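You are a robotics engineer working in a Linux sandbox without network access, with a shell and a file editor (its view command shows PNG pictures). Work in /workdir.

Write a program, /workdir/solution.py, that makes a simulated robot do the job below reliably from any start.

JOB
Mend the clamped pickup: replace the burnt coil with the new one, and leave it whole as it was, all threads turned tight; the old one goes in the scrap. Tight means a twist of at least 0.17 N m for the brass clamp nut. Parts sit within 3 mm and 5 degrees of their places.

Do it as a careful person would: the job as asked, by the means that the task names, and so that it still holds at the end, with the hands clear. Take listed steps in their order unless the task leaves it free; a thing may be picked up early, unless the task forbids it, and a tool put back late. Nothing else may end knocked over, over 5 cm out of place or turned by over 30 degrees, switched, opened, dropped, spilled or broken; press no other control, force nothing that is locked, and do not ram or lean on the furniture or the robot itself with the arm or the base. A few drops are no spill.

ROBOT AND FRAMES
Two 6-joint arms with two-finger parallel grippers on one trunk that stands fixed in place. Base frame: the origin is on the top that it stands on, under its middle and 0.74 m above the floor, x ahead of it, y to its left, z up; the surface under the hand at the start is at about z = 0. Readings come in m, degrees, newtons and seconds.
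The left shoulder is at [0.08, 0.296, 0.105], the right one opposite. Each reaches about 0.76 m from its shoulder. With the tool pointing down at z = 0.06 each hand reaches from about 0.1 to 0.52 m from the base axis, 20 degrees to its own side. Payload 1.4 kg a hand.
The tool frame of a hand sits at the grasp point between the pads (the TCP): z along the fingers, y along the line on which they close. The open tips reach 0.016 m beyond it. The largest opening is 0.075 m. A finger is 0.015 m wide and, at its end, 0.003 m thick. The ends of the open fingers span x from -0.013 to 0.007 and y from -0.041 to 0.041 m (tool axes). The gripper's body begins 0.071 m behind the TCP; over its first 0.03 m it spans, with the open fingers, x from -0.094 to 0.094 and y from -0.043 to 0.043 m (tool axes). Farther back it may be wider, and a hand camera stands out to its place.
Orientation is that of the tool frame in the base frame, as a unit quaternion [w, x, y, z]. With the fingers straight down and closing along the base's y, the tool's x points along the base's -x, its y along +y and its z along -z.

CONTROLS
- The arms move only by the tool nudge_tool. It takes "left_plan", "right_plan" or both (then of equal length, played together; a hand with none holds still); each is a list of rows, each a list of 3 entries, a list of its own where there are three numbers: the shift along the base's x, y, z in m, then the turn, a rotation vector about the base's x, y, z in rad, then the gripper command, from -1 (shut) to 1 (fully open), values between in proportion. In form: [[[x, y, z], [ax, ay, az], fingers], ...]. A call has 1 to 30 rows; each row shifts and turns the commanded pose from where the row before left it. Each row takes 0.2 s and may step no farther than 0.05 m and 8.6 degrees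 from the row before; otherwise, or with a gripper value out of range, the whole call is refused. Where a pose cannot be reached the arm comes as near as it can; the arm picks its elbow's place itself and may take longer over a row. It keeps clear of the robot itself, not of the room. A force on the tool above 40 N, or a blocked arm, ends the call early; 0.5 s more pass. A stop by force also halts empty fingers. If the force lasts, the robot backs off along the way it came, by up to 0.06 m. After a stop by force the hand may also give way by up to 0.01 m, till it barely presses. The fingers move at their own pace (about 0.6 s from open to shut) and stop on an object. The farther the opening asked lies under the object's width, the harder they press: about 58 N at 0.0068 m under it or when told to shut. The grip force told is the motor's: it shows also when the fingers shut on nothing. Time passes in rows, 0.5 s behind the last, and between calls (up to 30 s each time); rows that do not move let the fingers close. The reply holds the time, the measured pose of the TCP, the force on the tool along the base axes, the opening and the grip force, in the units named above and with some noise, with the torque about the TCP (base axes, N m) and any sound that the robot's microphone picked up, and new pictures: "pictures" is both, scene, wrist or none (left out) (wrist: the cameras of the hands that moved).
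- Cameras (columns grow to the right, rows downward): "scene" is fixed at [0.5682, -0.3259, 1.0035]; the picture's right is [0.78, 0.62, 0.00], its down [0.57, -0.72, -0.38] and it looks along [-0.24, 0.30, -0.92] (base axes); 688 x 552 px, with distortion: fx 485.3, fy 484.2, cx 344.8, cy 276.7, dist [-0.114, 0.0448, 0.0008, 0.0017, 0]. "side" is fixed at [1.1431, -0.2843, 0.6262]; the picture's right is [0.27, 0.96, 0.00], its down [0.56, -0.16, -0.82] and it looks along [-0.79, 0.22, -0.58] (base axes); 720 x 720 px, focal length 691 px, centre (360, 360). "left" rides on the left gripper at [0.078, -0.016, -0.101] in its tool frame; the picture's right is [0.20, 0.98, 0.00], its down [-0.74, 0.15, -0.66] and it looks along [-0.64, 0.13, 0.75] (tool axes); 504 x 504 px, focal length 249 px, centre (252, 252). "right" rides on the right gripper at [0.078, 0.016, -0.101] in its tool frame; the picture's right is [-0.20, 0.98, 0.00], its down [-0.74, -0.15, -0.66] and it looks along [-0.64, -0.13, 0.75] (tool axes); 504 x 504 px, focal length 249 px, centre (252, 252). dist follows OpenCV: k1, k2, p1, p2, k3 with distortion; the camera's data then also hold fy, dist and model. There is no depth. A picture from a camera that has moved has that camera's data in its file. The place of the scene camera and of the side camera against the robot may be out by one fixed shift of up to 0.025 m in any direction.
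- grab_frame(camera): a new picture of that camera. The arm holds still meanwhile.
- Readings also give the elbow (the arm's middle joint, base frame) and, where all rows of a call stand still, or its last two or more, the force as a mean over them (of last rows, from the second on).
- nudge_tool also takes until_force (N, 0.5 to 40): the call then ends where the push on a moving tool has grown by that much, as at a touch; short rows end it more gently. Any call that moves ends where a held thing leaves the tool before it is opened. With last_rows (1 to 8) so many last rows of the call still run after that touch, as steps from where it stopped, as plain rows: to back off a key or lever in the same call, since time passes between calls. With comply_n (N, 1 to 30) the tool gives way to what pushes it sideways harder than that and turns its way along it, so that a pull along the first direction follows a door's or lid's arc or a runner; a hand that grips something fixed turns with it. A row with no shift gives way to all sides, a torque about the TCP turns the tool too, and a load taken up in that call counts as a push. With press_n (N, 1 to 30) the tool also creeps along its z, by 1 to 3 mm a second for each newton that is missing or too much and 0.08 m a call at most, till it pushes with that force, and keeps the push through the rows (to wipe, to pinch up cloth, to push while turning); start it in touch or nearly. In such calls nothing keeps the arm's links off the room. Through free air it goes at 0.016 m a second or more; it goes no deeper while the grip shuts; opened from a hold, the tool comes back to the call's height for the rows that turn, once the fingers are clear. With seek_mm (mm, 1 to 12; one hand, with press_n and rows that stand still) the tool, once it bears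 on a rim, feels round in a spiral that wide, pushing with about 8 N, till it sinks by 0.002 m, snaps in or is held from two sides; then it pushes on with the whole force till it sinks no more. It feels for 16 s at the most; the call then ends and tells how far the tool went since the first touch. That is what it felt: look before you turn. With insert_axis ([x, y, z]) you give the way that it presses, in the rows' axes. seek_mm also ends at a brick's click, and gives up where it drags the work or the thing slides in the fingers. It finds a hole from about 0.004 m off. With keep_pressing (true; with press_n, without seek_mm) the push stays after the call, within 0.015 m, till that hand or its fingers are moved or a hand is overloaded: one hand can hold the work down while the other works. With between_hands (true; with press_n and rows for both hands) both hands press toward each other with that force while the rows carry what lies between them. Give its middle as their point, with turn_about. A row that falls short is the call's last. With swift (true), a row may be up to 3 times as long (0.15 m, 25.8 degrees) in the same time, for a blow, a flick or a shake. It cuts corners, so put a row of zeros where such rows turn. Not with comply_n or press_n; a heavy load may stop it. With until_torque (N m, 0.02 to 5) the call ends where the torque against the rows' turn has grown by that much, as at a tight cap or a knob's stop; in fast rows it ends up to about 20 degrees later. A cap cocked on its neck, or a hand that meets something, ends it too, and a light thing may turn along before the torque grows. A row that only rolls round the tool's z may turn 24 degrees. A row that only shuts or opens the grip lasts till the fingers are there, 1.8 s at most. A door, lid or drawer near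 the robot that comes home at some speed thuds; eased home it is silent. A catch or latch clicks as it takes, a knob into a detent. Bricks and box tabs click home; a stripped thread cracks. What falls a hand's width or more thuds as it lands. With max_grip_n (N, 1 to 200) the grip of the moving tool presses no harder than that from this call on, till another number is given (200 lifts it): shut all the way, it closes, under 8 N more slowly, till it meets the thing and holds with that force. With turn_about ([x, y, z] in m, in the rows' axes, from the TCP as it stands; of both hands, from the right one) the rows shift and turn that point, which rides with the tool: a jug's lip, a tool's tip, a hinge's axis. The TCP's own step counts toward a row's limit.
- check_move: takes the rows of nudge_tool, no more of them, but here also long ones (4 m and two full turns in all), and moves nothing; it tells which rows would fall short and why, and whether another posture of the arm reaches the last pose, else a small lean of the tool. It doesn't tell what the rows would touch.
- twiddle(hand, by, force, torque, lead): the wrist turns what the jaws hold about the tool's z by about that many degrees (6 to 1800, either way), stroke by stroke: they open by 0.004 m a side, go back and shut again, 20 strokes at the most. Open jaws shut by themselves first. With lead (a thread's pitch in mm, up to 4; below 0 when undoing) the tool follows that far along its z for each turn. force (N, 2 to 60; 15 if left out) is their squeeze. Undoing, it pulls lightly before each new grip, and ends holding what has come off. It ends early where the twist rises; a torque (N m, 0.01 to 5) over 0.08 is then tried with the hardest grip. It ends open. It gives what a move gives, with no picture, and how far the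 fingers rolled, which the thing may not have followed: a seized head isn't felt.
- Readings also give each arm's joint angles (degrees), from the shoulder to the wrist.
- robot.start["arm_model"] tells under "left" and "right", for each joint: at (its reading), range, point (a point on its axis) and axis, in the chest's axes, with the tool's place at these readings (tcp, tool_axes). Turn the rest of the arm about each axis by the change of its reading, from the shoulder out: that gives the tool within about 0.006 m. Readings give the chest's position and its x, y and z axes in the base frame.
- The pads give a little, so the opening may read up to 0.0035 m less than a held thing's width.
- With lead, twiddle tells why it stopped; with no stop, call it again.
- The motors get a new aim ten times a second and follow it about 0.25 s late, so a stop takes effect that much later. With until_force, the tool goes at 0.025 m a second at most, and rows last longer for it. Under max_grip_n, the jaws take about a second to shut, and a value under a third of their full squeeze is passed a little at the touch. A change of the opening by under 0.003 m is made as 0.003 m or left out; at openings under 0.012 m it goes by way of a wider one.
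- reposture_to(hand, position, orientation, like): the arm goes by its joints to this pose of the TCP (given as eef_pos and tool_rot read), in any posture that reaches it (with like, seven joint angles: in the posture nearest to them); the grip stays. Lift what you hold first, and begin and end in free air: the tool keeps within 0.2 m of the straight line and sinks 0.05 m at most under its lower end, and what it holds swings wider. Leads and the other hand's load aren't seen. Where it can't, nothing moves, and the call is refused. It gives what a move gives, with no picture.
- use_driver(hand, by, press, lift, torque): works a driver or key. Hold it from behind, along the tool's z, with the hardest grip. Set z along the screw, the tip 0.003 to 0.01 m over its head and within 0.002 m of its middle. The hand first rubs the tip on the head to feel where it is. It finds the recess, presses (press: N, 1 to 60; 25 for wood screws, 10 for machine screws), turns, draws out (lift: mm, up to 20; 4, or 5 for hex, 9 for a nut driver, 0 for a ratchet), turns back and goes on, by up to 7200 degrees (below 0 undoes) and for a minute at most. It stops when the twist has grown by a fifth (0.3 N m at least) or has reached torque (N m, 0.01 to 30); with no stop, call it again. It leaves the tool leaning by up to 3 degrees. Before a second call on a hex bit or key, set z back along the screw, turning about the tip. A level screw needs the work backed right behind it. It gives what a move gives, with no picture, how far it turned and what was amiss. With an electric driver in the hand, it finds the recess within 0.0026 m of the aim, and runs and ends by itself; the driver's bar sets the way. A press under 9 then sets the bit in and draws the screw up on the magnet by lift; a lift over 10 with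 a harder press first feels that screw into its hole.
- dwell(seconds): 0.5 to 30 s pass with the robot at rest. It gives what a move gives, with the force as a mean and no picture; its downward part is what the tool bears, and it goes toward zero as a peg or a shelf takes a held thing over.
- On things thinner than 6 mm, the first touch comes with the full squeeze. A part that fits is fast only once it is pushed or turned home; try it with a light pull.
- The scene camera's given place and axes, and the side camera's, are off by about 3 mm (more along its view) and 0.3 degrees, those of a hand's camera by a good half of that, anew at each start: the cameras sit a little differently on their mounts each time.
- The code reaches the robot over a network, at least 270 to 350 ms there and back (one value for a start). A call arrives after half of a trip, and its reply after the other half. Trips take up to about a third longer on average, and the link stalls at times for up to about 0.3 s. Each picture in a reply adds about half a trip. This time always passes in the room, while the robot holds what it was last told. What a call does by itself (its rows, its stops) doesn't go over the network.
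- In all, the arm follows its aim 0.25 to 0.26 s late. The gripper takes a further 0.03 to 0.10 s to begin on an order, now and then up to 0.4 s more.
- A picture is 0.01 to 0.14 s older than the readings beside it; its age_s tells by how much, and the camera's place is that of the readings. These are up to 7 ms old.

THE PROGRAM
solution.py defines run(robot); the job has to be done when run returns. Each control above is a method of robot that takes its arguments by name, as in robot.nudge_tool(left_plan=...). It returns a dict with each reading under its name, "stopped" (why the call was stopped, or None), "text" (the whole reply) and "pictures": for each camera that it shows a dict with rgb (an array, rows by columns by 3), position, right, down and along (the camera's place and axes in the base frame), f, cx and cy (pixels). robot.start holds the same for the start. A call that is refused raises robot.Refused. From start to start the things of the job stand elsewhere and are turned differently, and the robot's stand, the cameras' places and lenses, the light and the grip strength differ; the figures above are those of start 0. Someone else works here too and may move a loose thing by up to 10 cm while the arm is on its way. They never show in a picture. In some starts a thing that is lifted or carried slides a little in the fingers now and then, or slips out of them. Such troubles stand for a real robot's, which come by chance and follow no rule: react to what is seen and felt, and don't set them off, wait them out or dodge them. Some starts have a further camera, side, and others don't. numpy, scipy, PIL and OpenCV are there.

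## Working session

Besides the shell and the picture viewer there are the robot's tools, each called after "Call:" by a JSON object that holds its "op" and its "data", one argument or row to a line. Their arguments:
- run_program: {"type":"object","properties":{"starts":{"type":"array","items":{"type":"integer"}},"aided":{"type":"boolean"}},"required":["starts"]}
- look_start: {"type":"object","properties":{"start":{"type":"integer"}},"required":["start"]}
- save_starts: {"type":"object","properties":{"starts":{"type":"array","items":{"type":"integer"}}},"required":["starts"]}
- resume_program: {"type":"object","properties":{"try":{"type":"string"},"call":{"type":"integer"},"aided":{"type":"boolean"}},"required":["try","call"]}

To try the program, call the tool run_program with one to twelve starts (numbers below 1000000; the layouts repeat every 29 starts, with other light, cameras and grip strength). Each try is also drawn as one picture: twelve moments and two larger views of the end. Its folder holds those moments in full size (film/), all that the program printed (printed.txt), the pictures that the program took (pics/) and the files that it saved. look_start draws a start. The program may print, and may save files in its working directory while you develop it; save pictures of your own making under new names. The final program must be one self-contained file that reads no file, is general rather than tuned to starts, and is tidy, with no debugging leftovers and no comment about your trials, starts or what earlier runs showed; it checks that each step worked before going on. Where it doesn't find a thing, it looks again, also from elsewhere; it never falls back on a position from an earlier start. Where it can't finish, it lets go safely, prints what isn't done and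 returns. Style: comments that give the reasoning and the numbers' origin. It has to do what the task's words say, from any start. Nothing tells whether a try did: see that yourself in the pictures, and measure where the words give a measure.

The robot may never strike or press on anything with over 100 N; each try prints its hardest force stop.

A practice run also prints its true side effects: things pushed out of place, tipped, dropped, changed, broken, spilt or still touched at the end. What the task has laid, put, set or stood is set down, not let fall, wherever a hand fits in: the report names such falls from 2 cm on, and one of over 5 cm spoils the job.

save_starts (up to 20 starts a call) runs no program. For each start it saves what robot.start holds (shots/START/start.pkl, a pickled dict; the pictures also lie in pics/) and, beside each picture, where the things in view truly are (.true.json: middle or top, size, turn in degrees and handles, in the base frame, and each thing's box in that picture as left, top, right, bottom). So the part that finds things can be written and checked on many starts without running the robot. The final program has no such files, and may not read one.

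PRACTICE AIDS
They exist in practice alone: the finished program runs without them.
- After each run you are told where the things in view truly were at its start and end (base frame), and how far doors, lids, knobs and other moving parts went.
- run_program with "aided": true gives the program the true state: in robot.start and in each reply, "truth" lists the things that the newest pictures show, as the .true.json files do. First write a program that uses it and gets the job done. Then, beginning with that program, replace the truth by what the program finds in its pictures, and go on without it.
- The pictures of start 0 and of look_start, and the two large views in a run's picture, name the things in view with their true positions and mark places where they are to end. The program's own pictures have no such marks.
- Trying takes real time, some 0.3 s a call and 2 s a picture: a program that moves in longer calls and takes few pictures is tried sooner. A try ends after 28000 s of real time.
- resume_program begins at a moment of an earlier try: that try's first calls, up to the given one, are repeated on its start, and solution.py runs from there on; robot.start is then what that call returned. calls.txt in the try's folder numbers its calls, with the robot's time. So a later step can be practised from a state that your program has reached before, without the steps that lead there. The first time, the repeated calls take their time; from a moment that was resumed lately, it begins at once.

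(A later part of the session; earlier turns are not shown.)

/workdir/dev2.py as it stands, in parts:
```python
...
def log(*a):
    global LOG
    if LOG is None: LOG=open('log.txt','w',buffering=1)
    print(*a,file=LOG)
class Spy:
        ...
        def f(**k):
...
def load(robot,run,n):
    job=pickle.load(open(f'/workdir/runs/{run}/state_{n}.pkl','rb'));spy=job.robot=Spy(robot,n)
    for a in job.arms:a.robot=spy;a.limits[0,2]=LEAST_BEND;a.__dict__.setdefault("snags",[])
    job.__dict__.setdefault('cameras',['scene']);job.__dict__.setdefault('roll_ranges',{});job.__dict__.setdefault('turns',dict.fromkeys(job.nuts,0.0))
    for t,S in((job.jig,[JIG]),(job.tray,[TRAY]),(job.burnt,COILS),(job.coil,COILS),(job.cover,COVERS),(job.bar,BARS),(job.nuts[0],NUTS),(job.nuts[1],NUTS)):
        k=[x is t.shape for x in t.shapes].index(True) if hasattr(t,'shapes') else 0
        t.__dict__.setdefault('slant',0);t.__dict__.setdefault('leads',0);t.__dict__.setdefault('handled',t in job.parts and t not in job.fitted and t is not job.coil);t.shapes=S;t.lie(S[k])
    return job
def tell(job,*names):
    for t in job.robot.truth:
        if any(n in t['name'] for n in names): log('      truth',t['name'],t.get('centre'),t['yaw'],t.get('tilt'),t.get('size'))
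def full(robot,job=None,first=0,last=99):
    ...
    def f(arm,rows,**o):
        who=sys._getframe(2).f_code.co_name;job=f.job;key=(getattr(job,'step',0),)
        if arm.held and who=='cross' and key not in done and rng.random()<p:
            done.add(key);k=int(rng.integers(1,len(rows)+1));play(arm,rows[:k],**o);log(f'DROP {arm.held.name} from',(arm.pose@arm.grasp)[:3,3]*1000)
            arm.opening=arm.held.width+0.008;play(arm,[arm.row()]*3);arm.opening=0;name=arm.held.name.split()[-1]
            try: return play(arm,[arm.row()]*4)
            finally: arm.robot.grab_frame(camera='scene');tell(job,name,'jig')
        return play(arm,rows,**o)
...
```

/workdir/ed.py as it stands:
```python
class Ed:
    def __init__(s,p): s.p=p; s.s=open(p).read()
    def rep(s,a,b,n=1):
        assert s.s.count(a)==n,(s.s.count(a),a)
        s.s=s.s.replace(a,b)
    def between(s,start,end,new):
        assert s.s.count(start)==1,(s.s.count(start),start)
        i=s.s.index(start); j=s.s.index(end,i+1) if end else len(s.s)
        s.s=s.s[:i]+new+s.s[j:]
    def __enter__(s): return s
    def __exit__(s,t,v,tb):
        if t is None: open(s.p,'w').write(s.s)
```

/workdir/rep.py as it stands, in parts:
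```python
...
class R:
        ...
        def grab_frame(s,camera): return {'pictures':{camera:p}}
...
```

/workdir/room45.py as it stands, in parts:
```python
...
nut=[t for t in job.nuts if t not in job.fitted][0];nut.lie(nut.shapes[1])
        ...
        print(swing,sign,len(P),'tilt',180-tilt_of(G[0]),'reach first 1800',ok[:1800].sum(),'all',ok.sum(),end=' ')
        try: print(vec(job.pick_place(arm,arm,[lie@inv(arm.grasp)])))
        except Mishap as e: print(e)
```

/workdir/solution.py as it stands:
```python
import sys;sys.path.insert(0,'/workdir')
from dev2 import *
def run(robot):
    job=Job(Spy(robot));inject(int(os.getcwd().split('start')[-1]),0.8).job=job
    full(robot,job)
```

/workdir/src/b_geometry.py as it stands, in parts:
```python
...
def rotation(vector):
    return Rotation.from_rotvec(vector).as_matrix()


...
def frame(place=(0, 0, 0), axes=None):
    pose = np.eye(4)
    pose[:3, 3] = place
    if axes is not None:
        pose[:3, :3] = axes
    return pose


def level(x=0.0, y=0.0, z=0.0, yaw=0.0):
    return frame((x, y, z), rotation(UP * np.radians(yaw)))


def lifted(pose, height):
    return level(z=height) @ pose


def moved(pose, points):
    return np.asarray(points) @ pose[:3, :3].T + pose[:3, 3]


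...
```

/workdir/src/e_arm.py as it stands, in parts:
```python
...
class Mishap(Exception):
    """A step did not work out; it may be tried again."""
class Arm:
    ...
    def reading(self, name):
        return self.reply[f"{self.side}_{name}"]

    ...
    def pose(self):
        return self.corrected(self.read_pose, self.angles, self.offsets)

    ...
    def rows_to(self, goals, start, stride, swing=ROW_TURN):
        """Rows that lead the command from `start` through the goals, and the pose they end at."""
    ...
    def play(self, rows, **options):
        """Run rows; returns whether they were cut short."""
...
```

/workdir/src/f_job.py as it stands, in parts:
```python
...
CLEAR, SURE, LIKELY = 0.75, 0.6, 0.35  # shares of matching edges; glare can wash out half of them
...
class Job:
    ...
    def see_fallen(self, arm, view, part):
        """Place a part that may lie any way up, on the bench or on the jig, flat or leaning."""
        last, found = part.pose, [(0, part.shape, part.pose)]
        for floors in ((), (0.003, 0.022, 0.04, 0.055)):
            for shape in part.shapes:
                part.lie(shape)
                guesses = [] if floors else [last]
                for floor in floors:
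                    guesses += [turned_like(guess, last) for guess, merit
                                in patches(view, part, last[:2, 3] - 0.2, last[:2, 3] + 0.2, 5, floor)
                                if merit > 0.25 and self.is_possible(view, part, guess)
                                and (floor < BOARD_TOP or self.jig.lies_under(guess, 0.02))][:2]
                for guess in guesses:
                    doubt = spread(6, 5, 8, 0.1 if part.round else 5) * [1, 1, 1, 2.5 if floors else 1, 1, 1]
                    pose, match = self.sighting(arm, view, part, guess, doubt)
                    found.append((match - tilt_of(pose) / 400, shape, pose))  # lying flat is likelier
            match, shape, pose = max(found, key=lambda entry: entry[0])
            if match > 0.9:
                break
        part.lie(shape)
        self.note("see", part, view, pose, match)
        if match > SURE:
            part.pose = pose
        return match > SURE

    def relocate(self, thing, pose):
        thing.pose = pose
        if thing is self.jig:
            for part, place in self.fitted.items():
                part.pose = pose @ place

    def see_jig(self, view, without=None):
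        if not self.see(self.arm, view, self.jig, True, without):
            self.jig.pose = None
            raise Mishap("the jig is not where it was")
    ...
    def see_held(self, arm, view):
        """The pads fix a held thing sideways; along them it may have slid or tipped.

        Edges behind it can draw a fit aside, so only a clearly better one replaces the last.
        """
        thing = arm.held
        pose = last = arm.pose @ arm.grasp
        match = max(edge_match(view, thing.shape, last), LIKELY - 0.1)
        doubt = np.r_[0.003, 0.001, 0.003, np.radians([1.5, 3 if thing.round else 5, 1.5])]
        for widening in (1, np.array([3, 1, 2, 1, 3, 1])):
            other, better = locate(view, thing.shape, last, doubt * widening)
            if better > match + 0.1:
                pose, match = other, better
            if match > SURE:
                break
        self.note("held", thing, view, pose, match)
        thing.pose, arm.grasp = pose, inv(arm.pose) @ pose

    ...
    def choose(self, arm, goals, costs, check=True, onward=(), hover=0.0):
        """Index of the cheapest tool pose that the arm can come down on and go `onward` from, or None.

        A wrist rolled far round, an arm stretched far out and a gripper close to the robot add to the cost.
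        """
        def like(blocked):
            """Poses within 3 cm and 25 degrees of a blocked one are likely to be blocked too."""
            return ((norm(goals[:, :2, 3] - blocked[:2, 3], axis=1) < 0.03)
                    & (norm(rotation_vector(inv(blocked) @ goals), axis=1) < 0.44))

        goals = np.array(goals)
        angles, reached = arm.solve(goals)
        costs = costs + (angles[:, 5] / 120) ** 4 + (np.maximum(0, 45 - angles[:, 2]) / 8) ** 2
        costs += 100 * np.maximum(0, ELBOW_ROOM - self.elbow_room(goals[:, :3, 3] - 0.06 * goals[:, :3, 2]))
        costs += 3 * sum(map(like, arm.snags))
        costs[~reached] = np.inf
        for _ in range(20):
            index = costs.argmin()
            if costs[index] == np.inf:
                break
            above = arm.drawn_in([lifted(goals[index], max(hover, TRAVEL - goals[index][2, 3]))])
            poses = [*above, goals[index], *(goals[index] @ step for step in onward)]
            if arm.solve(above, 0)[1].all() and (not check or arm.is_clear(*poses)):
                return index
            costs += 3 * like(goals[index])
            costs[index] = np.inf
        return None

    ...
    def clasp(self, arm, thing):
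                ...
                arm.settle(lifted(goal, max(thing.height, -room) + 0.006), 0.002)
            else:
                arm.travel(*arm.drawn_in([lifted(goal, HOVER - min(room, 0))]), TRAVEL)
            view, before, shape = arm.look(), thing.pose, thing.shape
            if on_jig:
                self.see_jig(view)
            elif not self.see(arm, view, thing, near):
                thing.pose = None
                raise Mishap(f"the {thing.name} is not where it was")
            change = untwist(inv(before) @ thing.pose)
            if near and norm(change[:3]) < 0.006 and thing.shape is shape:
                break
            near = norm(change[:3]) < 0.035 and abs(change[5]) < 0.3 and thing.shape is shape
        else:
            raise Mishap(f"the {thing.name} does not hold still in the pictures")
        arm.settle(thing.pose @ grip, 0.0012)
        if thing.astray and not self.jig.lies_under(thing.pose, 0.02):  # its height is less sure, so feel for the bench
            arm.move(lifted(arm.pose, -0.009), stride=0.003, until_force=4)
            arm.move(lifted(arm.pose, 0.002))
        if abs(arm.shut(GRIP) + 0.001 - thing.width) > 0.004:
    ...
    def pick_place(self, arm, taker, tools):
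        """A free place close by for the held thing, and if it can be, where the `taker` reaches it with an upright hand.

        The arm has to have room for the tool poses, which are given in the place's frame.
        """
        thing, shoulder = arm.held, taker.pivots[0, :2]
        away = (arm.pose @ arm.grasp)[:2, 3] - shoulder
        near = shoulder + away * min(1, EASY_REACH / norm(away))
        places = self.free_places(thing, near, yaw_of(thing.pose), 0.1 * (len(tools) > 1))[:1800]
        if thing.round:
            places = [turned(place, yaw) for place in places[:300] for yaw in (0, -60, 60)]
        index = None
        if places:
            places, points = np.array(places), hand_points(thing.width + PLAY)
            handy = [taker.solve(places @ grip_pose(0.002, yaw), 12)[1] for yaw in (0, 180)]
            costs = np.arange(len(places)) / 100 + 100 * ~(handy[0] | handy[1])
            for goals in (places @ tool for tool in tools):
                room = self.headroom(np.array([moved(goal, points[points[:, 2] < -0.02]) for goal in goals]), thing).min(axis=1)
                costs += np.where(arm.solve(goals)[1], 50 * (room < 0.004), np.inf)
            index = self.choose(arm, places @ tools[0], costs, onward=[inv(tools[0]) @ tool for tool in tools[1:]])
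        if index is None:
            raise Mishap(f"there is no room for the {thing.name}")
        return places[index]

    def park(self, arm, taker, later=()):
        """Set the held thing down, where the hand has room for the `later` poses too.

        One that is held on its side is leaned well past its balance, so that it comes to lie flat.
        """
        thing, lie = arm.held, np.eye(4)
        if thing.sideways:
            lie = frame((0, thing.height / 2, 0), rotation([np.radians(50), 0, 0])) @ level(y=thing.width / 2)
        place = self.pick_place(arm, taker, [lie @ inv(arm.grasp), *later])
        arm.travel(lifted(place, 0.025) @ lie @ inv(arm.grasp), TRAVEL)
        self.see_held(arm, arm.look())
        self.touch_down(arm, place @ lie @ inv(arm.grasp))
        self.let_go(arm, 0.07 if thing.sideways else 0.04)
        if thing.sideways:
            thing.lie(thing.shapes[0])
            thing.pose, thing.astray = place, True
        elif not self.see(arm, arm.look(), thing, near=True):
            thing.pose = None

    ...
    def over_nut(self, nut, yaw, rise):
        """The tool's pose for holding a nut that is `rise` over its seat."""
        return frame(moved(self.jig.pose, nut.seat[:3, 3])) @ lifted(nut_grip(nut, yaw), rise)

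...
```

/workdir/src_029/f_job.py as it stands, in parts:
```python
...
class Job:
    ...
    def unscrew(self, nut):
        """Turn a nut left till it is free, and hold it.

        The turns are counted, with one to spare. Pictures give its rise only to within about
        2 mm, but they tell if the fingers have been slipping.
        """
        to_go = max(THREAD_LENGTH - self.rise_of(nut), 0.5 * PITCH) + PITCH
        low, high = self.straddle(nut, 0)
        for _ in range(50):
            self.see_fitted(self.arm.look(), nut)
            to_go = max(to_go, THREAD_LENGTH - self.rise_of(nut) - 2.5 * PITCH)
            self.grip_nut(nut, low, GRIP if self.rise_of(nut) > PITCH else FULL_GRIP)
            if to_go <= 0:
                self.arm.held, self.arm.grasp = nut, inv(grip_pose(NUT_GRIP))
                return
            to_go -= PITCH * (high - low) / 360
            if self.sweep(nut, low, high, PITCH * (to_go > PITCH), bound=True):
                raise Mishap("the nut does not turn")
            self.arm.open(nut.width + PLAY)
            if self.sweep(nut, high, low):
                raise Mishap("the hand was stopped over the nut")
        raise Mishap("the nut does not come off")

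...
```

```bash
cd /workdir && python3 - <<'E'
from ed import Ed
with Ed('src/f_job.py') as e:
    e.rep('''        if match > SURE:
            part.pose = pose
        return match > SURE
''','''        if match > SURE:
            part.pose = pose
            if part in self.nuts and part.upright:
                self.check_stud(part)
        return match > SURE

    def check_stud(self, nut):
        """A nut that has fallen onto its stud may have caught the thread, so it counts as started and is not pulled."""
        x, y, z = moved(inv(self.jig.pose @ nut.seat), nut.pose[:3, 3])
        if np.hypot(x, y) < 0.004 and abs(z - THREAD_LENGTH) < 0.0045:
            self.fitted[nut], self.turns[nut] = lifted(nut.seat, THREAD_LENGTH), THREAD_LENGTH / PITCH
            nut.astray, nut.leads = False, 0
''')
    e.rep('''                raise Mishap(f"the {thing.name} is not where it was")
            change =''','''                raise Mishap(f"the {thing.name} is not where it was")
            elif thing in self.fitted:
                raise Mishap("the nut has fallen onto its thread")
            change =''')
    e.rep('''        for _ in range(20):
            index = costs.argmin()''','''        for _ in range(50):
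            index = costs.argmin()''')
    e.rep('''        """A free place close by for the held thing, and if it can be, where the `taker` reaches it with an upright hand.

        The arm has to have room for the tool poses, which are given in the place's frame.
''','''        """A free place close by for the held thing, or None; if it can be, the `taker` reaches it with an upright hand.

        The arm has to have room for the tool poses, which are given in the place's frame.
''')
    e.rep('''        if index is None:
            raise Mishap(f"there is no room for the {thing.name}")
        return places[index]
''','''        return None if index is None else places[index]
''')
    e.rep('''        thing, lie = arm.held, np.eye(4)
        if thing.sideways:
            lie = frame((0, thing.height / 2, 0), rotation([np.radians(50), 0, 0])) @ level(y=thing.width / 2)
        place = self.pick_place(arm, taker, [lie @ inv(arm.grasp), *later])
''','''        thing = arm.held
        for way in (1, -1, 0) if thing.sideways else (0,):
            lie = frame((0, way * thing.height / 2, 0), rotation([way * np.radians(50), 0, 0])) @ level(y=way * thing.width / 2)
            place = self.pick_place(arm, taker, [lie @ inv(arm.grasp), *later])
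            if place is not None:
                break
        else:
            raise Mishap(f"there is no room for the {thing.name}")
''')
E
sed -i 's/        try: print(vec(job.pick_place(arm,arm,\[lie@inv(arm.grasp)\])))/        try: p=job.pick_place(arm,arm,[lie@inv(arm.grasp)]);print(p if p is None else vec(p))/' room45.py; time python3 room45.py; ls runs/059_start24/state_* runs/059_start45/state_* | tr '\n' ' '; grep -n "DROP" runs/059_start45/log.txt | tail -1; grep -n "=== state" runs/059_start24/log.txt runs/059_start45/log.txt | tail -14 | grep "state .* 9 "
```

```text
0.4691358024691358 [200.2 318.7  18.1   5.3  10.3 124.1]
tool in nut [-0.9 -0.3  1. ] [-28.4 -20.5 140.7  67.8  86.   90.6]
0.12 1 4932 tilt 49.710816249075464 reach first 1800 329 all 824 [255.  420.    0.    0.    0.   34.5]
0.12 -1 4932 tilt 50.303905134471506 reach first 1800 927 all 1942 [270.  390.    0.    0.    0.   79.5]
0.5 1 4932 tilt 49.710816249075464 reach first 1800 333 all 836 [255.  420.    0.    0.    0.   34.5]
0.5 -1 4932 tilt 50.303905134471506 reach first 1800 927 all 1944 [270.  390.    0.    0.    0.   79.5]
runs/059_start24/state_121.pkl runs/059_start24/state_228.pkl runs/059_start24/state_23.pkl runs/059_start24/state_249.pkl runs/059_start24/state_271.pkl runs/059_start24/state_290.pkl runs/059_start24/state_390.pkl runs/059_start24/state_417.pkl runs/059_start24/state_472.pkl runs/059_start24/state_591.pkl runs/059_start45/state_117.pkl runs/059_start45/state_212.pkl runs/059_start45/state_461.pkl runs/059_start45/state_479.pkl runs/059_start45/state_499.pkl runs/059_start45/state_520.pkl runs/059_start45/state_585.pkl runs/059_start45/state_650.pkl runs/059_start45/state_702.pkl runs/059_start45/state_810.pkl 840:DROP clamp nut from [214.9 304.4  87.9]
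runs/059_start24/log.txt:685:=== state 591 9 fitting the clamp nut
runs/059_start45/log.txt:823:=== state 810 9 fitting the clamp nut
real	0m6.398s
user	0m6.396s
sys	0m0.152s
```

```bash
cd /workdir && cat > stub_lineup.py <<'E'
import sys;sys.path.insert(0,'/workdir')
from dev2 import *
def run(robot):
    """Practice only: each part is let fall once right over its seat, coming off and going on."""
    job=Job(Spy(robot));done=set()
    def drop(arm):
        if job.step in done or not arm.held: return
        done.add(job.step);name=arm.held.name.split()[-1];log(f'DROP {arm.held.name} from',(arm.pose@arm.grasp)[:3,3]*1000)
        arm.opening=arm.held.width+0.008;arm.play([arm.row()]*3);arm.opening=0
        try: arm.play([arm.row()]*4)
        finally: arm.robot.grab_frame(camera='scene');tell(job,name,'jig')
    line_up,lift=Job.line_up,Job.lift
    def a(self,*k): line_up(self,*k);drop(self.arm)
    def b(self,arm):
        lift(self,arm)
        if 1<=job.step<=5: drop(arm)
    Job.line_up,Job.lift=a,b
    full(robot,job)
E
cp stub_lineup.py solution.py
```

```text
(no output)
```

Call:
{"op": "run_program", "data": {
  "starts": [53,45,36],
  "aided": true
}}

```text
start 53: the program ran to its end; ended at 2739 s after 1404 calls; force stops 0; side effects: none; picture: runs/060_start53/film.png
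truly, at the start (base frame, m): potting jig middle [0.176, 0.144, 0.033], turned -7.0 degrees; magnet plate middle [0.176, 0.144, 0.028], turned -7.0 degrees; new coil middle [0.233, -0.167, 0.016], turned -96.0 degrees; cream pickup cover middle [0.176, 0.144, 0.034], turned -7.0 degrees; blue clamp bar middle [0.176, 0.144, 0.048], turned -7.0 degrees; brass clamp nut middle [0.114, 0.151, 0.059], turned -7.0 degrees; brass clamp nut middle [0.237, 0.136, 0.059], turned -7.0 degrees; scrap top [0.37, -0.342, 0.004], turned -106.0 degrees; scrap tray middle [0.37, -0.342, 0.013], turned -106.0 degrees; blue cloth middle [0.366, 0.543, 0.019], its own corners [[0.316, 0.53, 0.001], [0.378, 0.455, 0.001], [0.385, 0.476, 0.063], [0.406, 0.681, 0.001]], 24% lying open; coil board middle [0.297, -0.076, 0.005], turned -84.0 degrees; pickup leaflet middle [0.623, 0.065, 0.133], turned -81.0 degrees; grey t-shirt middle [0.115, 0.556, 0.041], its own corners (two of the hem, then the upper outer ends) [[-0.021, 0.6, 0.002], [0.115, 0.574, 0.001], [0.029, 0.479, 0.003], [0.045, 0.635, 0.001]], the middle of its top edge [0.254, 0.547, 0.009], 13% lying open
truly, at the end (base frame, m): potting jig middle [0.176, 0.143, 0.033], turned -8.0 degrees; magnet plate middle [0.176, 0.143, 0.028], turned -8.0 degrees; cream pickup cover middle [0.177, 0.143, 0.034], turned -9.0 degrees; blue clamp bar middle [0.176, 0.143, 0.047], turned -8.0 degrees; brass clamp nut middle [0.115, 0.152, 0.058], turned 35.0 degrees; brass clamp nut middle [0.237, 0.135, 0.058], turned -48.0 degrees; burnt coil middle [0.365, -0.343, 0.011], turned 64.0 degrees; scrap top [0.368, -0.342, 0.004], turned -106.0 degrees; scrap tray middle [0.368, -0.342, 0.013], turned -106.0 degrees; blue cloth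 middle [0.366, 0.543, 0.019], its own corners [[0.316, 0.53, 0.001], [0.378, 0.455, 0.001], [0.385, 0.476, 0.063], [0.406, 0.681, 0.001]], 24% lying open; coil board middle [0.297, -0.076, 0.005], turned -84.0 degrees; pickup leaflet middle [0.623, 0.065, 0.133], turned -81.0 degrees; grey t-shirt middle [0.115, 0.556, 0.041], its own corners (two of the hem, then the upper outer ends) [[-0.021, 0.6, 0.002], [0.115, 0.574, 0.001], [0.029, 0.479, 0.003], [0.045, 0.635, 0.001]], the middle of its top edge [0.254, 0.547, 0.009], 13% lying open
Trying again: the clamp nut slipped out of the fingers.
Trying again: the nut does not turn.
Trying again: the clamp nut slipped out of the fingers.
Trying again: the clamp nut is not where it was.
Trying again: the clamp bar slipped out of the fingers.
Trying again: the cover slipped out of the fingers.
Trying again: the burnt coil slipped out of the fingers.
Trying again: the new coil slipped out of the fingers.
Trying again: the cover slipped out of the fingers.
Trying again: the clamp bar slipped out of the fingers.
Trying again: the clamp nut slipped out of the fingers.
Trying again: the clamp nut slipped out of the fingers.
done

start 45: the program ran to its end; ended at 2316 s after 1462 calls; force stops 0; side effects: none; picture: runs/060_start45/film.png
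truly, at the start (base frame, m): potting jig middle [0.219, 0.247, 0.033], turned -38.0 degrees; magnet plate middle [0.219, 0.247, 0.028], turned -38.0 degrees; new coil middle [0.229, 0.036, 0.016], turned 35.0 degrees; cream pickup cover middle [0.219, 0.247, 0.034], turned -38.0 degrees; blue clamp bar middle [0.219, 0.247, 0.048], turned -38.0 degrees; brass clamp nut middle [0.17, 0.285, 0.059], turned -38.0 degrees; brass clamp nut middle [0.268, 0.208, 0.059], turned -38.0 degrees; scrap top [0.273, -0.234, 0.004], turned -83.0 degrees; pickup leaflet middle [0.563, 0.205, 0.133], turned -84.0 degrees; scrap tray middle [0.273, -0.234, 0.013], turned -83.0 degrees; coil board middle [0.243, 0.0, 0.005], turned -90.0 degrees; blue cloth middle [0.316, 0.693, 0.019], its own corners [[0.266, 0.68, 0.001], [0.328, 0.605, 0.001], [0.335, 0.626, 0.063], [0.356, 0.831, 0.001]], 24% lying open
truly, at the end (base frame, m): potting jig middle [0.221, 0.252, 0.033], turned -41.0 degrees; magnet plate middle [0.221, 0.251, 0.028], turned -41.0 degrees; new coil middle [0.221, 0.251, 0.031], turned -41.0 degrees; cream pickup cover middle [0.221, 0.252, 0.034], turned -41.0 degrees; blue clamp bar middle [0.221, 0.252, 0.047], turned -41.0 degrees; brass clamp nut middle [0.174, 0.293, 0.058], turned -148.0 degrees; brass clamp nut middle [0.267, 0.211, 0.058], turned -47.0 degrees; burnt coil middle [0.279, -0.231, 0.011], turned -87.0 degrees; scrap top [0.273, -0.234, 0.004], turned -83.0 degrees; scrap tray middle [0.273, -0.234, 0.013], turned -83.0 degrees; pickup leaflet middle [0.563, 0.205, 0.133], turned -84.0 degrees; coil board middle [0.243, 0.0, 0.005], turned -90.0 degrees; blue cloth middle [0.316, 0.693, 0.019], its own corners [[0.266, 0.68, 0.001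], [0.328, 0.605, 0.001], [0.335, 0.626, 0.063], [0.356, 0.831, 0.001]], 24% lying open
Trying again: the clamp nut slipped out of the fingers.
Trying again: the nut does not turn.
Trying again: the nut does not turn.
Trying again: the nut does not turn.
Trying again: the nut does not turn.
Trying again: the clamp nut slipped out of the fingers.
Trying again: the clamp bar slipped out of the fingers.
Trying again: the cover slipped out of the fingers.
Trying again: the burnt coil slipped out of the fingers.
Trying again: the new coil slipped out of the fingers.
Trying again: the cover slipped out of the fingers.
Trying again: the clamp bar slipped out of the fingers.
Trying again: the clamp nut slipped out of the fingers.
Trying again: the clamp nut slipped out of the fingers.
done

start 36: the program ran to its end; ended at 2097 s after 1068 calls; force stops 0; side effects: none; picture: runs/060_start36/film.png
truly, at the start (base frame, m): potting jig middle [0.199, -0.118, 0.033], turned 41.0 degrees; magnet plate middle [0.199, -0.118, 0.028], turned 41.0 degrees; new coil middle [0.333, -0.003, 0.007], turned 120.0 degrees; cream pickup cover middle [0.199, -0.118, 0.034], turned 41.0 degrees; blue clamp bar middle [0.199, -0.118, 0.048], turned 41.0 degrees; brass clamp nut middle [0.152, -0.158, 0.059], turned 41.0 degrees; brass clamp nut middle [0.246, -0.078, 0.059], turned 41.0 degrees; scrap top [0.8, 0.07, 0.004], turned 3.0 degrees; pickup leaflet middle [0.404, 0.333, 0.133], turned -7.0 degrees; coil board middle [0.54, -0.001, 0.005], turned 8.0 degrees
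truly, at the end (base frame, m): potting jig middle [0.198, -0.117, 0.033], turned 39.0 degrees; magnet plate middle [0.198, -0.118, 0.028], turned 39.0 degrees; new coil middle [0.198, -0.118, 0.031], turned -141.0 degrees; cream pickup cover middle [0.199, -0.119, 0.034], turned 39.0 degrees; blue clamp bar middle [0.198, -0.118, 0.047], turned 39.0 degrees; brass clamp nut middle [0.149, -0.156, 0.058], turned 35.0 degrees; brass clamp nut middle [0.246, -0.078, 0.058], turned 50.0 degrees; burnt coil middle [0.78, 0.059, 0.011], turned -92.0 degrees; scrap top [0.8, 0.07, 0.004], turned 3.0 degrees; pickup leaflet middle [0.404, 0.333, 0.133], turned -7.0 degrees; coil board middle [0.54, -0.001, 0.005], turned 8.0 degrees
Trying again: the clamp nut slipped out of the fingers.
Trying again: the nut does not turn.
Trying again: the nut does not turn.
Trying again: the nut does not turn.
Trying again: the nut does not turn.
Trying again: the clamp nut slipped out of the fingers.
Trying again: the clamp bar slipped out of the fingers.
Trying again: the burnt coil slipped out of the fingers.
Trying again: the new coil slipped out of the fingers.
Trying again: the cover slipped out of the fingers.
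Trying again: the clamp bar slipped out of the fingers.
Trying again: the clamp nut slipped out of the fingers.
Trying again: the clamp nut slipped out of the fingers.
done
```

```bash
cd /workdir && n=$(grep -n "DROP clamp nut" runs/060_start36/log.txt | head -1 | cut -d: -f1); sed -n "$((n)),$((n+42))p" runs/060_start36/log.txt | sed -e 's/ E=\[[^]]*\]//' -e 's/ lead=\[[^]]*\]//' | cut -c1-260
```

```text
DROP clamp nut from [ 138.4 -158.4   75.4]
[113] drop<b<take_off t=299.9 r p=[ 144.7 -145.4  100.8] F=[0.6, 1.2, 0.8] M=[-0.02, -0.02, -0.02] w=0.0326 j7=95.3 el=131.4
[114] drop<b<take_off t=302.4 r p=[ 144.6 -145.2  101. ] F=[-0.3, 0.4, 0.3] M=[0.0, 0.01, 0.05] w=0.0 j7=95.3 el=131.4
      truth potting jig [0.199, -0.118, 0.033] 41.0 0 [0.16, 0.07, 0.066]
      truth brass clamp nut [0.152, -0.158, 0.065] -176.0 0 [0.025, 0.025, 0.012]
      truth brass clamp nut [0.246, -0.078, 0.059] 41.0 0 [0.025, 0.025, 0.012]
      MISHAP the clamp nut slipped out of the fingers
[116] open<clear_hands<recover t=304.3 r p=[ 144.7 -145.2  101. ] F=[0.6, 0.4, -0.4] M=[-0.02, -0.01, 0.03] w=0.047 j7=95.3 el=131.4
[117] clear_hands<recover<attempt t=305.8 r p=[ 144.5 -145.5  111.3] F=[-0.7, -0.1, -1.1] M=[0.0, -0.01, 0.02] w=0.047 j7=95.3 el=129.2
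[119] cross<travel<overlook t=310.0 r p=[ 190.3 -106.4  128.9] F=[-1.3, -2.3, -1.6] M=[0.01, 0.02, -0.03] w=0.047 j7=12.0 el=105.9
   [120] see jig 0.89 at [ 185.3 -117.7   -1.2] yaw 40.9 tilt 0.1
   [120] see clamp nut SIDE 0.29 at [282.  -19.1   2. ] yaw 127.7 tilt 9.4
[122] cross<travel<overlook t=317.6 r p=[ 190.5 -102.5  131. ] F=[0.7, 1.4, 0.8] M=[0.02, -0.01, 0.01] w=0.047 j7=-94.5 el=114.8
   [123] see jig 0.88 at [ 186.6 -117.2    0.1] yaw 40.8 tilt 0.1
   [123] see clamp nut 1.15 at [ 140.1 -157.7   60.3] yaw 40.9 tilt 4.6
      roll {0: 23}
[125] cross<travel<straddle t=325.9 r p=[ 143.  -145.9  103.2] F=[0.2, -1.0, -0.8] M=[0.03, -0.05, 0.0] w=0.047 j7=94.2 el=130.7
   [126] see jig 0.96 at [ 186.1 -117.5   -0.4] yaw 40.7 tilt 0.2
   [126] fitted clamp nut 0.87 at [ 139.3 -157.9   59. ] yaw 40.7 tilt 0.2 rel [-61.7  -0.   59.8   0.    0.   -0. ]
[127] settle<straddle<unscrew t=328.1 r p=[ 145.4 -144.5   85. ] F=[0.6, 0.7, 1.2] M=[0.01, 0.0, 0.02] w=0.047 j7=94.8 el=134.5
   [128] see jig 0.93 at [ 186.1 -118.    -0.5] yaw 40.6 tilt 0.3
   [128] fitted clamp nut 0.85 at [ 139.2 -158.4   58.7] yaw 40.6 tilt 0.1 rel [-61.8  -0.1  59.4   0.    0.    0. ]
[129] settle<grip_nut<unscrew t=330.0 r p=[ 145.3 -144.1   84.5] F=[0.6, 0.0, 1.1] M=[-0.02, 0.03, 0.02] w=0.047 j7=94.9 el=134.6
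[130] shut<grip_nut<unscrew t=332.1 r p=[ 145.2 -144.5   83.5] F=[1.6, 1.8, 3.1] M=[-0.25, 0.13, -0.05] w=0.0237 j7=94.8 el=134.9
[131] sweep<unscrew<take_off t=335.7 r p=[ 156.4 -129.9   78.9] F=[0.8, -0.2, -0.1] M=[0.0, -0.05, 0.05] w=0.0 j7=11.3 el=126.7 stopped in row 13 (right hand): the held thing left the tool; the commanded pose is now the measured one
      MISHAP the nut does not turn
[132] open<clear_hands<recover t=337.3 r p=[ 156.  -130.4   79.1] F=[-1.4, -0.2, 0.6] M=[-0.02, -0.07, 0.01] w=0.0462 j7=11.3 el=126.6
[133] clear_hands<recover<attempt t=339.2 r p=[ 155.7 -131.7  108.3] F=[1.0, 0.5, -0.4] M=[0.0, -0.01, -0.03] w=0.0462 j7=11.2 el=120.4
      roll {0: 23}
[135] cross<travel<straddle t=343.2 r p=[ 143.5 -143.6  104.4] F=[0.3, 1.2, 0.7] M=[0.01, 0.0, 0.03] w=0.0462 j7=95.0 el=130.3
   [136] see jig 0.96 at [ 185.7 -117.9   -0.5] yaw 40.6 tilt 0.3
   [136] fitted clamp nut 0.88 at [ 138.9 -158.1   58.9] yaw 40.6 tilt 0.2 rel [-61.6  -0.   59.6   0.    0.1  -0. ]
[137] settle<straddle<unscrew t=345.5 r p=[ 143.5 -145.1   84.1] F=[0.6, -0.6, 1.4] M=[-0.07, 0.02, 0.07] w=0.0462 j7=95.0 el=134.9
   [138] see jig 0.94 at [ 185.5 -117.4   -0.2] yaw 40.5 tilt 0.2
   [138] fitted clamp nut 0.83 at [ 138.6 -157.7   58.9] yaw 40.5 tilt 0.1 rel [-61.8  -0.   59.5  -0.    0.    0. ]
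[139] settle<grip_nut<unscrew t=347.4 r p=[ 144.5 -144.9   83.8] F=[-0.3, 0.0, -1.0] M=[-0.02, 0.02, -0.02] w=0.0462 j7=95.0 el=134.9
[140] settle<grip_nut<unscrew t=348.6 r p=[ 143.4 -142.8   84.3] F=[0.5, -0.5, -0.6] M=[-0.03, 0.01, -0.01] w=0.0462 j7=95.2 el=134.7
[141] settle<grip_nut<unscrew t=349.8 r p=[ 144.8 -142.8   85. ] F=[-1.1, 0.1, -0.7] M=[0.06, -0.01, -0.04] w=0.0462 j7=95.1 el=134.5
[142] settle<grip_nut<unscrew t=351.1 r p=[ 145.5 -143.4   84.9] F=[0.0, 1.9, 1.2] M=[0.03, 0.0, -0.03] w=0.0462 j7=95.1 el=134.5
[143] shut<grip_nut<unscrew t=353.3 r p=[ 144.8 -144.5   85.2] F=[-1.1, -2.1, 0.8] M=[0.06, -0.07, -0.02] w=0.0237 j7=95.1 el=134.6
[144] sweep<unscrew<take_off t=356.6 r p=[ 154.2 -131.2   80. ] F=[2.7, 1.0, 1.4] M=[-0.03, 0.03, -0.02] w=0.0 j7=9.5 el=126.8 stopped in row 13 (right hand): the held thing left the tool; the commanded pose is now the measured one
      MISHAP the nut does not turn
[145] open<clear_hands<recover t=358.1 r p=[ 155.5 -130.7   80.1] F=[-0.1, 0.6, 0.2] M=[0.02, -0.02, 0.01] w=0.0462 j7=9.5 el=126.8
```

```bash
cd /workdir && grep -n "unscrew\|MISHAP\|fitted clamp" runs/060_start36/log.txt | sed -n '/MISHAP the nut does not turn/,$p' | sed -n '16,52p' | sed -e 's/ E=\[[^]]*\]//' -e 's/ lead=\[[^]]*\]//' -e 's/ yaw.*rel/ rel/' | cut -c1-200; python3 - <<'E'
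import cv2,numpy as np,glob
fs=[glob.glob(f'/workdir/runs/060_start36/dbg/{n:04d}_fitted*')[0] for n in (128,136)]
cv2.imwrite('/workdir/m1.png',np.hstack([cv2.imread(f)[300:760,200:850] for f in fs]))
E
```

```text
179:[153] settle<grip_nut<unscrew t=369.4 r p=[ 145.2 -144.3   83.6] F=[0.5, 1.3, 0.5] M=[-0.03, 0.01, -0.03] w=0.0462 j7=94.4 el=134.8
180:[154] shut<grip_nut<unscrew t=371.9 r p=[ 144.9 -144.8   84.2] F=[0.9, 1.8, 2.3] M=[-0.19, 0.1, 0.0] w=0.0237 j7=94.4 el=134.7
181:[155] sweep<unscrew<take_off t=375.4 r p=[ 157.2 -130.3   79.7] F=[0.7, -0.4, 0.5] M=[0.02, -0.06, 0.04] w=0.0004 j7=17.3 el=126.8 stopped in row 12 (right hand): the held thing left the tool; the
182:      MISHAP the nut does not turn
188:   [160] fitted clamp nut 0.91 at [ 138.6 -158.2   59.6] rel [-61.6  -0.1  60.1   0.    0.1  -0. ]
189:[161] settle<straddle<unscrew t=384.8 r p=[ 144.2 -146.3   84.6] F=[-0.3, 0.7, 0.8] M=[-0.06, 0.01, -0.04] w=0.0462 j7=94.7 el=134.8
190:[162] settle<straddle<unscrew t=386.1 r p=[ 143.9 -144.2   83.9] F=[1.8, 0.8, 0.8] M=[-0.06, 0.06, 0.07] w=0.0462 j7=95.0 el=134.9
192:   [163] fitted clamp nut 0.89 at [ 138. -158.   59.] rel [-61.9  -0.   59.5   0.    0.   -0. ]
193:[164] settle<grip_nut<unscrew t=388.0 r p=[ 144.1 -144.3   84. ] F=[1.5, -0.1, -0.4] M=[0.02, -0.01, 0.03] w=0.0462 j7=94.9 el=134.8
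194:[165] shut<grip_nut<unscrew t=390.2 r p=[ 143.3 -143.6   84.8] F=[1.8, 0.3, 3.1] M=[-0.14, 0.07, 0.07] w=0.0237 j7=95.3 el=134.7
195:[166] sweep<unscrew<take_off t=394.8 r p=[ 145.4 -123.8   80.3] F=[0.1, -0.6, 0.4] M=[0.03, 0.0, -0.02] w=0.0 j7=-12.8 el=126.4 stopped in row 17 (right hand): the held thing left the tool; the co
196:      MISHAP the nut does not turn
202:   [171] fitted clamp nut 0.89 at [ 138.9 -158.5   59.1] rel [-61.7  -0.   59.9   0.1   0.    0. ]
203:[172] settle<straddle<unscrew t=404.9 r p=[ 143.4 -145.8   84.2] F=[0.0, -1.0, 1.4] M=[0.02, 0.05, 0.0] w=0.0462 j7=94.8 el=134.9
205:   [173] fitted clamp nut 0.90 at [ 138.3 -158.3   58.7] rel [-61.8  -0.   59.4   0.    0.    0. ]
206:[174] settle<grip_nut<unscrew t=406.9 r p=[ 144.5 -145.    83.5] F=[0.0, -0.9, -1.1] M=[0.0, 0.0, 0.02] w=0.0462 j7=94.4 el=134.7
207:[175] settle<grip_nut<unscrew t=408.2 r p=[ 144.2 -144.    84.8] F=[-1.6, -1.4, -1.3] M=[-0.03, -0.02, -0.01] w=0.0462 j7=94.7 el=134.9
208:[176] shut<grip_nut<unscrew t=410.3 r p=[ 143.4 -143.7   84.9] F=[-0.3, -2.1, 0.5] M=[0.01, 0.0, 0.03] w=0.0241 j7=94.7 el=134.7
209:[177] sweep<unscrew<take_off t=416.9 r p=[ 140.8 -142.4   83.8] F=[0.3, 1.7, 1.6] M=[-0.02, 0.03, -0.03] w=0.0241 j7=-94.5 el=134.1
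210:[178] open<unscrew<take_off t=418.4 r p=[ 139.8 -143.    83.1] F=[-0.1, 1.6, -0.1] M=[0.01, -0.01, 0.0] w=0.047 j7=-94.5 el=134.4
211:[179] sweep<unscrew<take_off t=425.2 r p=[ 144.8 -142.5   84.4] F=[-0.6, -0.2, -0.2] M=[0.04, -0.04, 0.02] w=0.047 j7=94.3 el=134.5
213:   [180] fitted clamp nut 0.84 at [ 139.  -158.3   59. ] rel [-62.    0.   59.2   0.   -0.   -0. ]
214:[181] settle<grip_nut<unscrew t=427.1 r p=[ 144.4 -144.3   84.2] F=[0.2, 0.7, -1.0] M=[0.01, 0.02, -0.01] w=0.047 j7=94.8 el=134.6
215:[182] shut<grip_nut<unscrew t=429.4 r p=[ 144.9 -144.7   84.5] F=[0.2, -0.2, -1.0] M=[-0.02, -0.01, 0.02] w=0.0237 j7=94.9 el=134.6
216:[183] sweep<unscrew<take_off t=436.1 r p=[ 141.3 -143.    83.6] F=[-0.8, 2.0, 1.7] M=[-0.04, 0.04, -0.03] w=0.0237 j7=-95.7 el=134.7
217:[184] open<unscrew<take_off t=437.5 r p=[ 141.2 -143.1   83.3] F=[0.4, 1.5, -0.2] M=[0.01, 0.02, -0.03] w=0.0466 j7=-95.5 el=134.7
218:[185] sweep<unscrew<take_off t=444.1 r p=[ 144.7 -144.5   85.2] F=[0.6, 1.4, 1.3] M=[0.03, -0.03, 0.04] w=0.0466 j7=93.7 el=134.6
220:   [186] fitted clamp nut 0.84 at [ 138.2 -158.5   59. ] rel [-61.7  -0.   59.8  -0.    0.    0. ]
221:[187] settle<grip_nut<unscrew t=446.1 r p=[ 143.8 -145.7   83.6] F=[1.2, 1.0, 0.9] M=[0.01, 0.02, 0.03] w=0.0466 j7=94.1 el=135.1
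222:[188] settle<grip_nut<unscrew t=447.3 r p=[ 143.6 -144.8   84.3] F=[-0.4, -1.4, -0.7] M=[0.02, 0.0, 0.07] w=0.0466 j7=94.6 el=135.0
223:[189] shut<grip_nut<unscrew t=449.5 r p=[ 143.8 -144.3   84.5] F=[0.5, 0.3, -0.8] M=[0.02, 0.0, 0.03] w=0.0233 j7=94.8 el=134.8
224:[190] sweep<unscrew<take_off t=456.2 r p=[ 141.  -142.5   83.4] F=[1.3, 1.0, 1.0] M=[0.0, 0.02, -0.03] w=0.0226 j7=-94.5 el=134.7
225:[191] open<unscrew<take_off t=457.6 r p=[ 141.1 -143.    83.3] F=[-0.8, -2.2, -0.2] M=[0.05, 0.0, -0.03] w=0.0466 j7=-94.8 el=134.6
226:[192] sweep<unscrew<take_off t=464.3 r p=[ 143.  -144.7   83.6] F=[0.3, 0.2, 0.2] M=[0.03, 0.04, 0.06] w=0.0466 j7=94.6 el=135.0
228:   [193] fitted clamp nut 0.84 at [ 138.  -158.3   58.6] rel [-61.9   0.   59.2  -0.    0.    0. ]
229:[194] settle<grip_nut<unscrew t=466.2 r p=[ 144.2 -143.9   84.2] F=[1.0, -0.6, -1.2] M=[0.04, 0.0, 0.03] w=0.0466 j7=94.5 el=134.6
230:[195] shut<grip_nut<unscrew t=468.5 r p=[ 144.1 -144.6   84.4] F=[-0.3, 1.2, -0.3] M=[-0.01, 0.05, 0.04] w=0.0233 j7=94.5 el=134.7
```

View /workdir/m1.png

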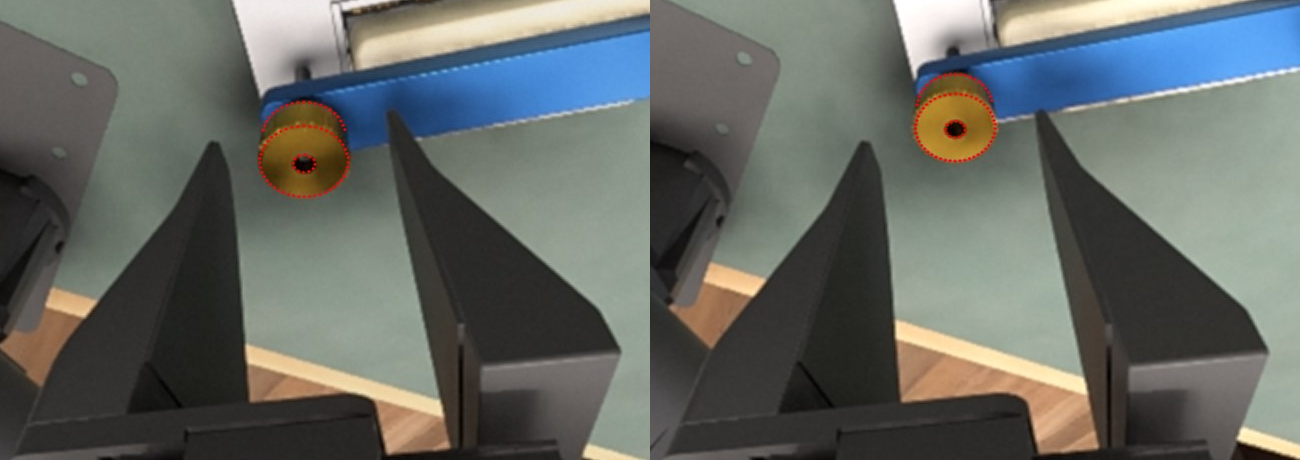

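```bash
cd /workdir && grep "^\[131\]\|^\[130\]\|^\[129\]\|^\[177\]\|^\[176\]" runs/060_start36/log.txt | cut -c1-700; ls runs/060_start36/state_* | head -20 | tr '\n' ' '; grep -n "sweep<unscrew" runs/060_start36/log.txt | head -4 | cut -c1-220; cat > solution.py <<'E'
import sys;sys.path.insert(0,'/workdir')
from dev2 import *
def run(robot):
    n=min(int(f.split('_')[-1][:-4]) for f in glob.glob('/workdir/runs/060_start36/state_*'))
    job=load(robot,'060_start36',n);arm=job.arm;arm.reply=robot.start;arm.opening=0;arm.aim=arm.read_pose
    job.relocate(job.jig,level(0.1861,-0.118,-0.0005,40.6));nut=job.nuts[0];job.fitted[nut]=lifted(nut.seat,0.006)
    low,high=job.roll_ranges[nut][1:];print(low,high,arm.offsets)
    yaws=np.linspace(low,high,25)
    rows,_=arm.rows_to([job.over_nut(nut,y,0.006) for y in yaws[1:]],arm.aim,0.03)
    print(np.cumsum([r[0] for r in rows],axis=0)[::3]*1000)
    for k in range(0,len(rows),4):
        arm.play(rows[k:k+4]);print(np.array(arm.reading('eef_pos'))*1000,arm.angles,arm.reading('gripper_width'),arm.reading('contact_force'),arm.reply['stopped'])
E
```

```text
[129] settle<grip_nut<unscrew t=330.0 r p=[ 145.3 -144.1   84.5] F=[0.6, 0.0, 1.1] M=[-0.02, 0.03, 0.02] w=0.047 j7=94.9 el=134.6 E=[  -9.2 -371.9  340.2] lead=[-0.   1.7 -1.2]
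[130] shut<grip_nut<unscrew t=332.1 r p=[ 145.2 -144.5   83.5] F=[1.6, 1.8, 3.1] M=[-0.25, 0.13, -0.05] w=0.0237 j7=94.8 el=134.9 E=[ -10.1 -371.9  340.1] lead=[ 0.1  2.1 -0.2]
[131] sweep<unscrew<take_off t=335.7 r p=[ 156.4 -129.9   78.9] F=[0.8, -0.2, -0.1] M=[0.0, -0.05, 0.05] w=0.0 j7=11.3 el=126.7 E=[  36.  -338.   361.1] lead=[0. 0. 0.] stopped in row 13 (right hand): the held thing left the tool; the commanded pose is now the measured one
[176] shut<grip_nut<unscrew t=410.3 r p=[ 143.4 -143.7   84.9] F=[-0.3, -2.1, 0.5] M=[0.01, 0.0, 0.03] w=0.0241 j7=94.7 el=134.7 E=[  -9.9 -373.1  340. ] lead=[1.8 3.6 0.3]
[177] sweep<unscrew<take_off t=416.9 r p=[ 140.8 -142.4   83.8] F=[0.3, 1.7, 1.6] M=[-0.02, 0.03, -0.03] w=0.0241 j7=-94.5 el=134.1 E=[  37.1 -394.1  342.2] lead=[ 0.6  3.2 -0.4]
runs/060_start36/state_1015.pkl runs/060_start36/state_1066.pkl runs/060_start36/state_205.pkl runs/060_start36/state_23.pkl runs/060_start36/state_340.pkl runs/060_start36/state_379.pkl runs/060_start36/state_400.pkl runs/060_start36/state_437.pkl runs/060_start36/state_502.pkl runs/060_start36/state_556.pkl runs/060_start36/state_618.pkl runs/060_start36/state_735.pkl runs/060_start36/state_835.pkl 32:[31] sweep<unscrew<take_off t=65.6 r p=[ 141.6 -141.8   77.9] F=[0.4, 1.4, 1.4] M=[0.18, 0.08, -0.03] w=0.0237 j7=-94.0 el=135.4 E=[  36.  -393.9  341.9] lead=[0.  0.2 0.4]
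34:[33] sweep<unscrew<take_off t=73.7 r p=[ 146.1 -143.2   79.2] F=[0.5, 1.4, 1.1] M=[0.0, 0.02, 0.04] w=0.0466 j7=94.2 el=135.6 E=[  -7.9 -369.9  341. ] lead=[-1.  -0.5  0.2]
39:[37] sweep<unscrew<take_off t=84.0 r p=[ 141.4 -142.3   78.5] F=[0.1, 1.2, 3.9] M=[0.01, -0.03, -0.02] w=0.0237 j7=-94.4 el=135.7 E=[  34.8 -397.   339.9] lead=[-1.1 -1.5 -0.2]
41:[39] sweep<unscrew<take_off t=92.1 r p=[ 145.1 -144.3   79.8] F=[0.5, 0.7, -0.2] M=[0.0, 0.04, 0.01] w=0.0466 j7=94.4 el=135.9 E=[  -9.8 -371.8  339.9] lead=[-0.4  0.1 -0.5]
```

Call:
{"op": "resume_program", "data": {
  "try": "060_start36",
  "call": 130
}}

```text
start 36: the program ran to its end; ended at 352 s after 12 calls; force stops 0; side effects: pk nut0 is still touched; picture: runs/061_start36/film.png
truly, at the start (base frame, m): potting jig middle [0.199, -0.118, 0.033], turned 41.0 degrees; magnet plate middle [0.199, -0.118, 0.028], turned 41.0 degrees; new coil middle [0.333, -0.003, 0.007], turned 120.0 degrees; cream pickup cover middle [0.199, -0.118, 0.034], turned 41.0 degrees; blue clamp bar middle [0.199, -0.118, 0.048], turned 41.0 degrees; brass clamp nut middle [0.152, -0.158, 0.059], turned 41.0 degrees; brass clamp nut middle [0.246, -0.078, 0.059], turned 41.0 degrees; scrap top [0.8, 0.07, 0.004], turned 3.0 degrees; pickup leaflet middle [0.404, 0.333, 0.133], turned -7.0 degrees; coil board middle [0.54, -0.001, 0.005], turned 8.0 degrees
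truly, at the end (base frame, m): potting jig middle [0.199, -0.118, 0.033], turned 41.0 degrees; magnet plate middle [0.199, -0.118, 0.028], turned 41.0 degrees; new coil middle [0.333, -0.003, 0.007], turned 120.0 degrees; cream pickup cover middle [0.199, -0.118, 0.034], turned 41.0 degrees; blue clamp bar middle [0.199, -0.118, 0.048], turned 41.0 degrees; brass clamp nut middle [0.152, -0.158, 0.065], turned -173.0 degrees; brass clamp nut middle [0.246, -0.078, 0.059], turned 41.0 degrees; scrap top [0.8, 0.07, 0.004], turned 3.0 degrees; pickup leaflet middle [0.404, 0.333, 0.133], turned -7.0 degrees; coil board middle [0.54, -0.001, 0.005], turned 8.0 degrees; grey t-shirt middle [-0.156, -0.185, 0.041], its own corners (two of the hem, then the upper outer ends) [[-0.2, -0.321, 0.002], [-0.174, -0.185, 0.001], [-0.079, -0.271, 0.003], [-0.235, -0.255, 0.001]], the middle of its top edge [-0.147, -0.046, 0.009], 13% lying open; blue cloth middle [-0.143, 0.066, 0.019], its own corners [[-0.13, 0.016, 0.001], [-0.055, 0.078, 0.001], [-0.076, 0.085, 0.063], [-0.281, 0.106, 0.001]], 24% lying open
-49.51399686335588 170.48600313664411 [-0.   0.4  0.9  2.5  1.2  0.4]
[[-0.  -0.   0.2]
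 [-0.2 -0.2 -0. ]
 [-0.6 -0.5 -0.7]
 [-0.9 -0.7 -1.2]
 [-1.3 -0.9 -1.7]
 [-1.6 -1.  -2.2]
 [-1.9 -1.1 -2.5]
 [-2.2 -1.1 -2.8]
 [-2.5 -1.1 -3. ]
 [-2.8 -1.  -3.1]
 [-3.  -0.8 -3.1]
 [-3.2 -0.6 -3. ]
 [-3.4 -0.3 -2.8]
 [-3.6  0.  -2.4]
 [-3.7  0.4 -2. ]
 [-3.8  0.8 -1.5]]
[ 145.3 -144.6   82.6] [ 46.  -23.4 132.9  67.3  88.8  78.4] 0.0237 [-1.2, -0.7, 0.4] None
[ 146.9 -145.3   81.8] [ 47.7 -20.2 130.8  65.9  89.7  61.9] 0.0222 [0.4, -3.4, 2.0] None
[ 149.  -144.3   81.4] [ 50.  -18.  129.2  64.6  90.3  47.4] 0.0237 [1.5, -3.7, -0.7] None
[ 163.7 -138.7   80.5] [ 53.1 -15.9 127.5  60.8  92.5  28.6] 0.0004 [0.9, 0.4, 0.4] stopped in row 4 (right hand): the held thing left the tool; the commanded pose is now the measured one
[ 161.8 -137.3   80.1] [ 55.6 -15.5 127.3  59.9  90.6  13.3] 0.0004 [-0.2, 1.3, -0.1] None
[ 161.4 -136.9   80.1] [ 58.7 -15.6 127.3  59.5  90.   -2. ] 0.0 [-0.4, -1.1, -0.7] None
[ 160.7 -136.3   79.6] [ 61.2 -16.4 128.   59.3  88.5 -17.9] 0.0004 [2.8, 2.5, 0.2] None
[ 159.2 -138.3   80.4] [ 63.5 -17.1 128.4  60.9  87.4 -33.5] 0.0004 [0.9, 1.9, 0.7] None
[ 158.7 -138.3   80.2] [ 65.3 -18.9 129.6  61.9  86.  -50.3] 0.0004 [1.6, 0.8, 0.3] None
[ 159.9 -136.9   80.8] [ 66.4 -20.6 130.8  63.1  85.1 -67.3] 0.0004 [0.8, 1.0, 0.6] None
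[ 159.8 -133.9   81.7] [ 67.1 -22.6 131.9  64.5  84.4 -85.1] 0.0 [1.8, 2.0, 0.8] None
[ 160.2 -131.2   83.4] [  66.2  -24.6  132.9   66.5   83.5 -104.5] 0.0 [1.2, 3.1, 0.7] None
```

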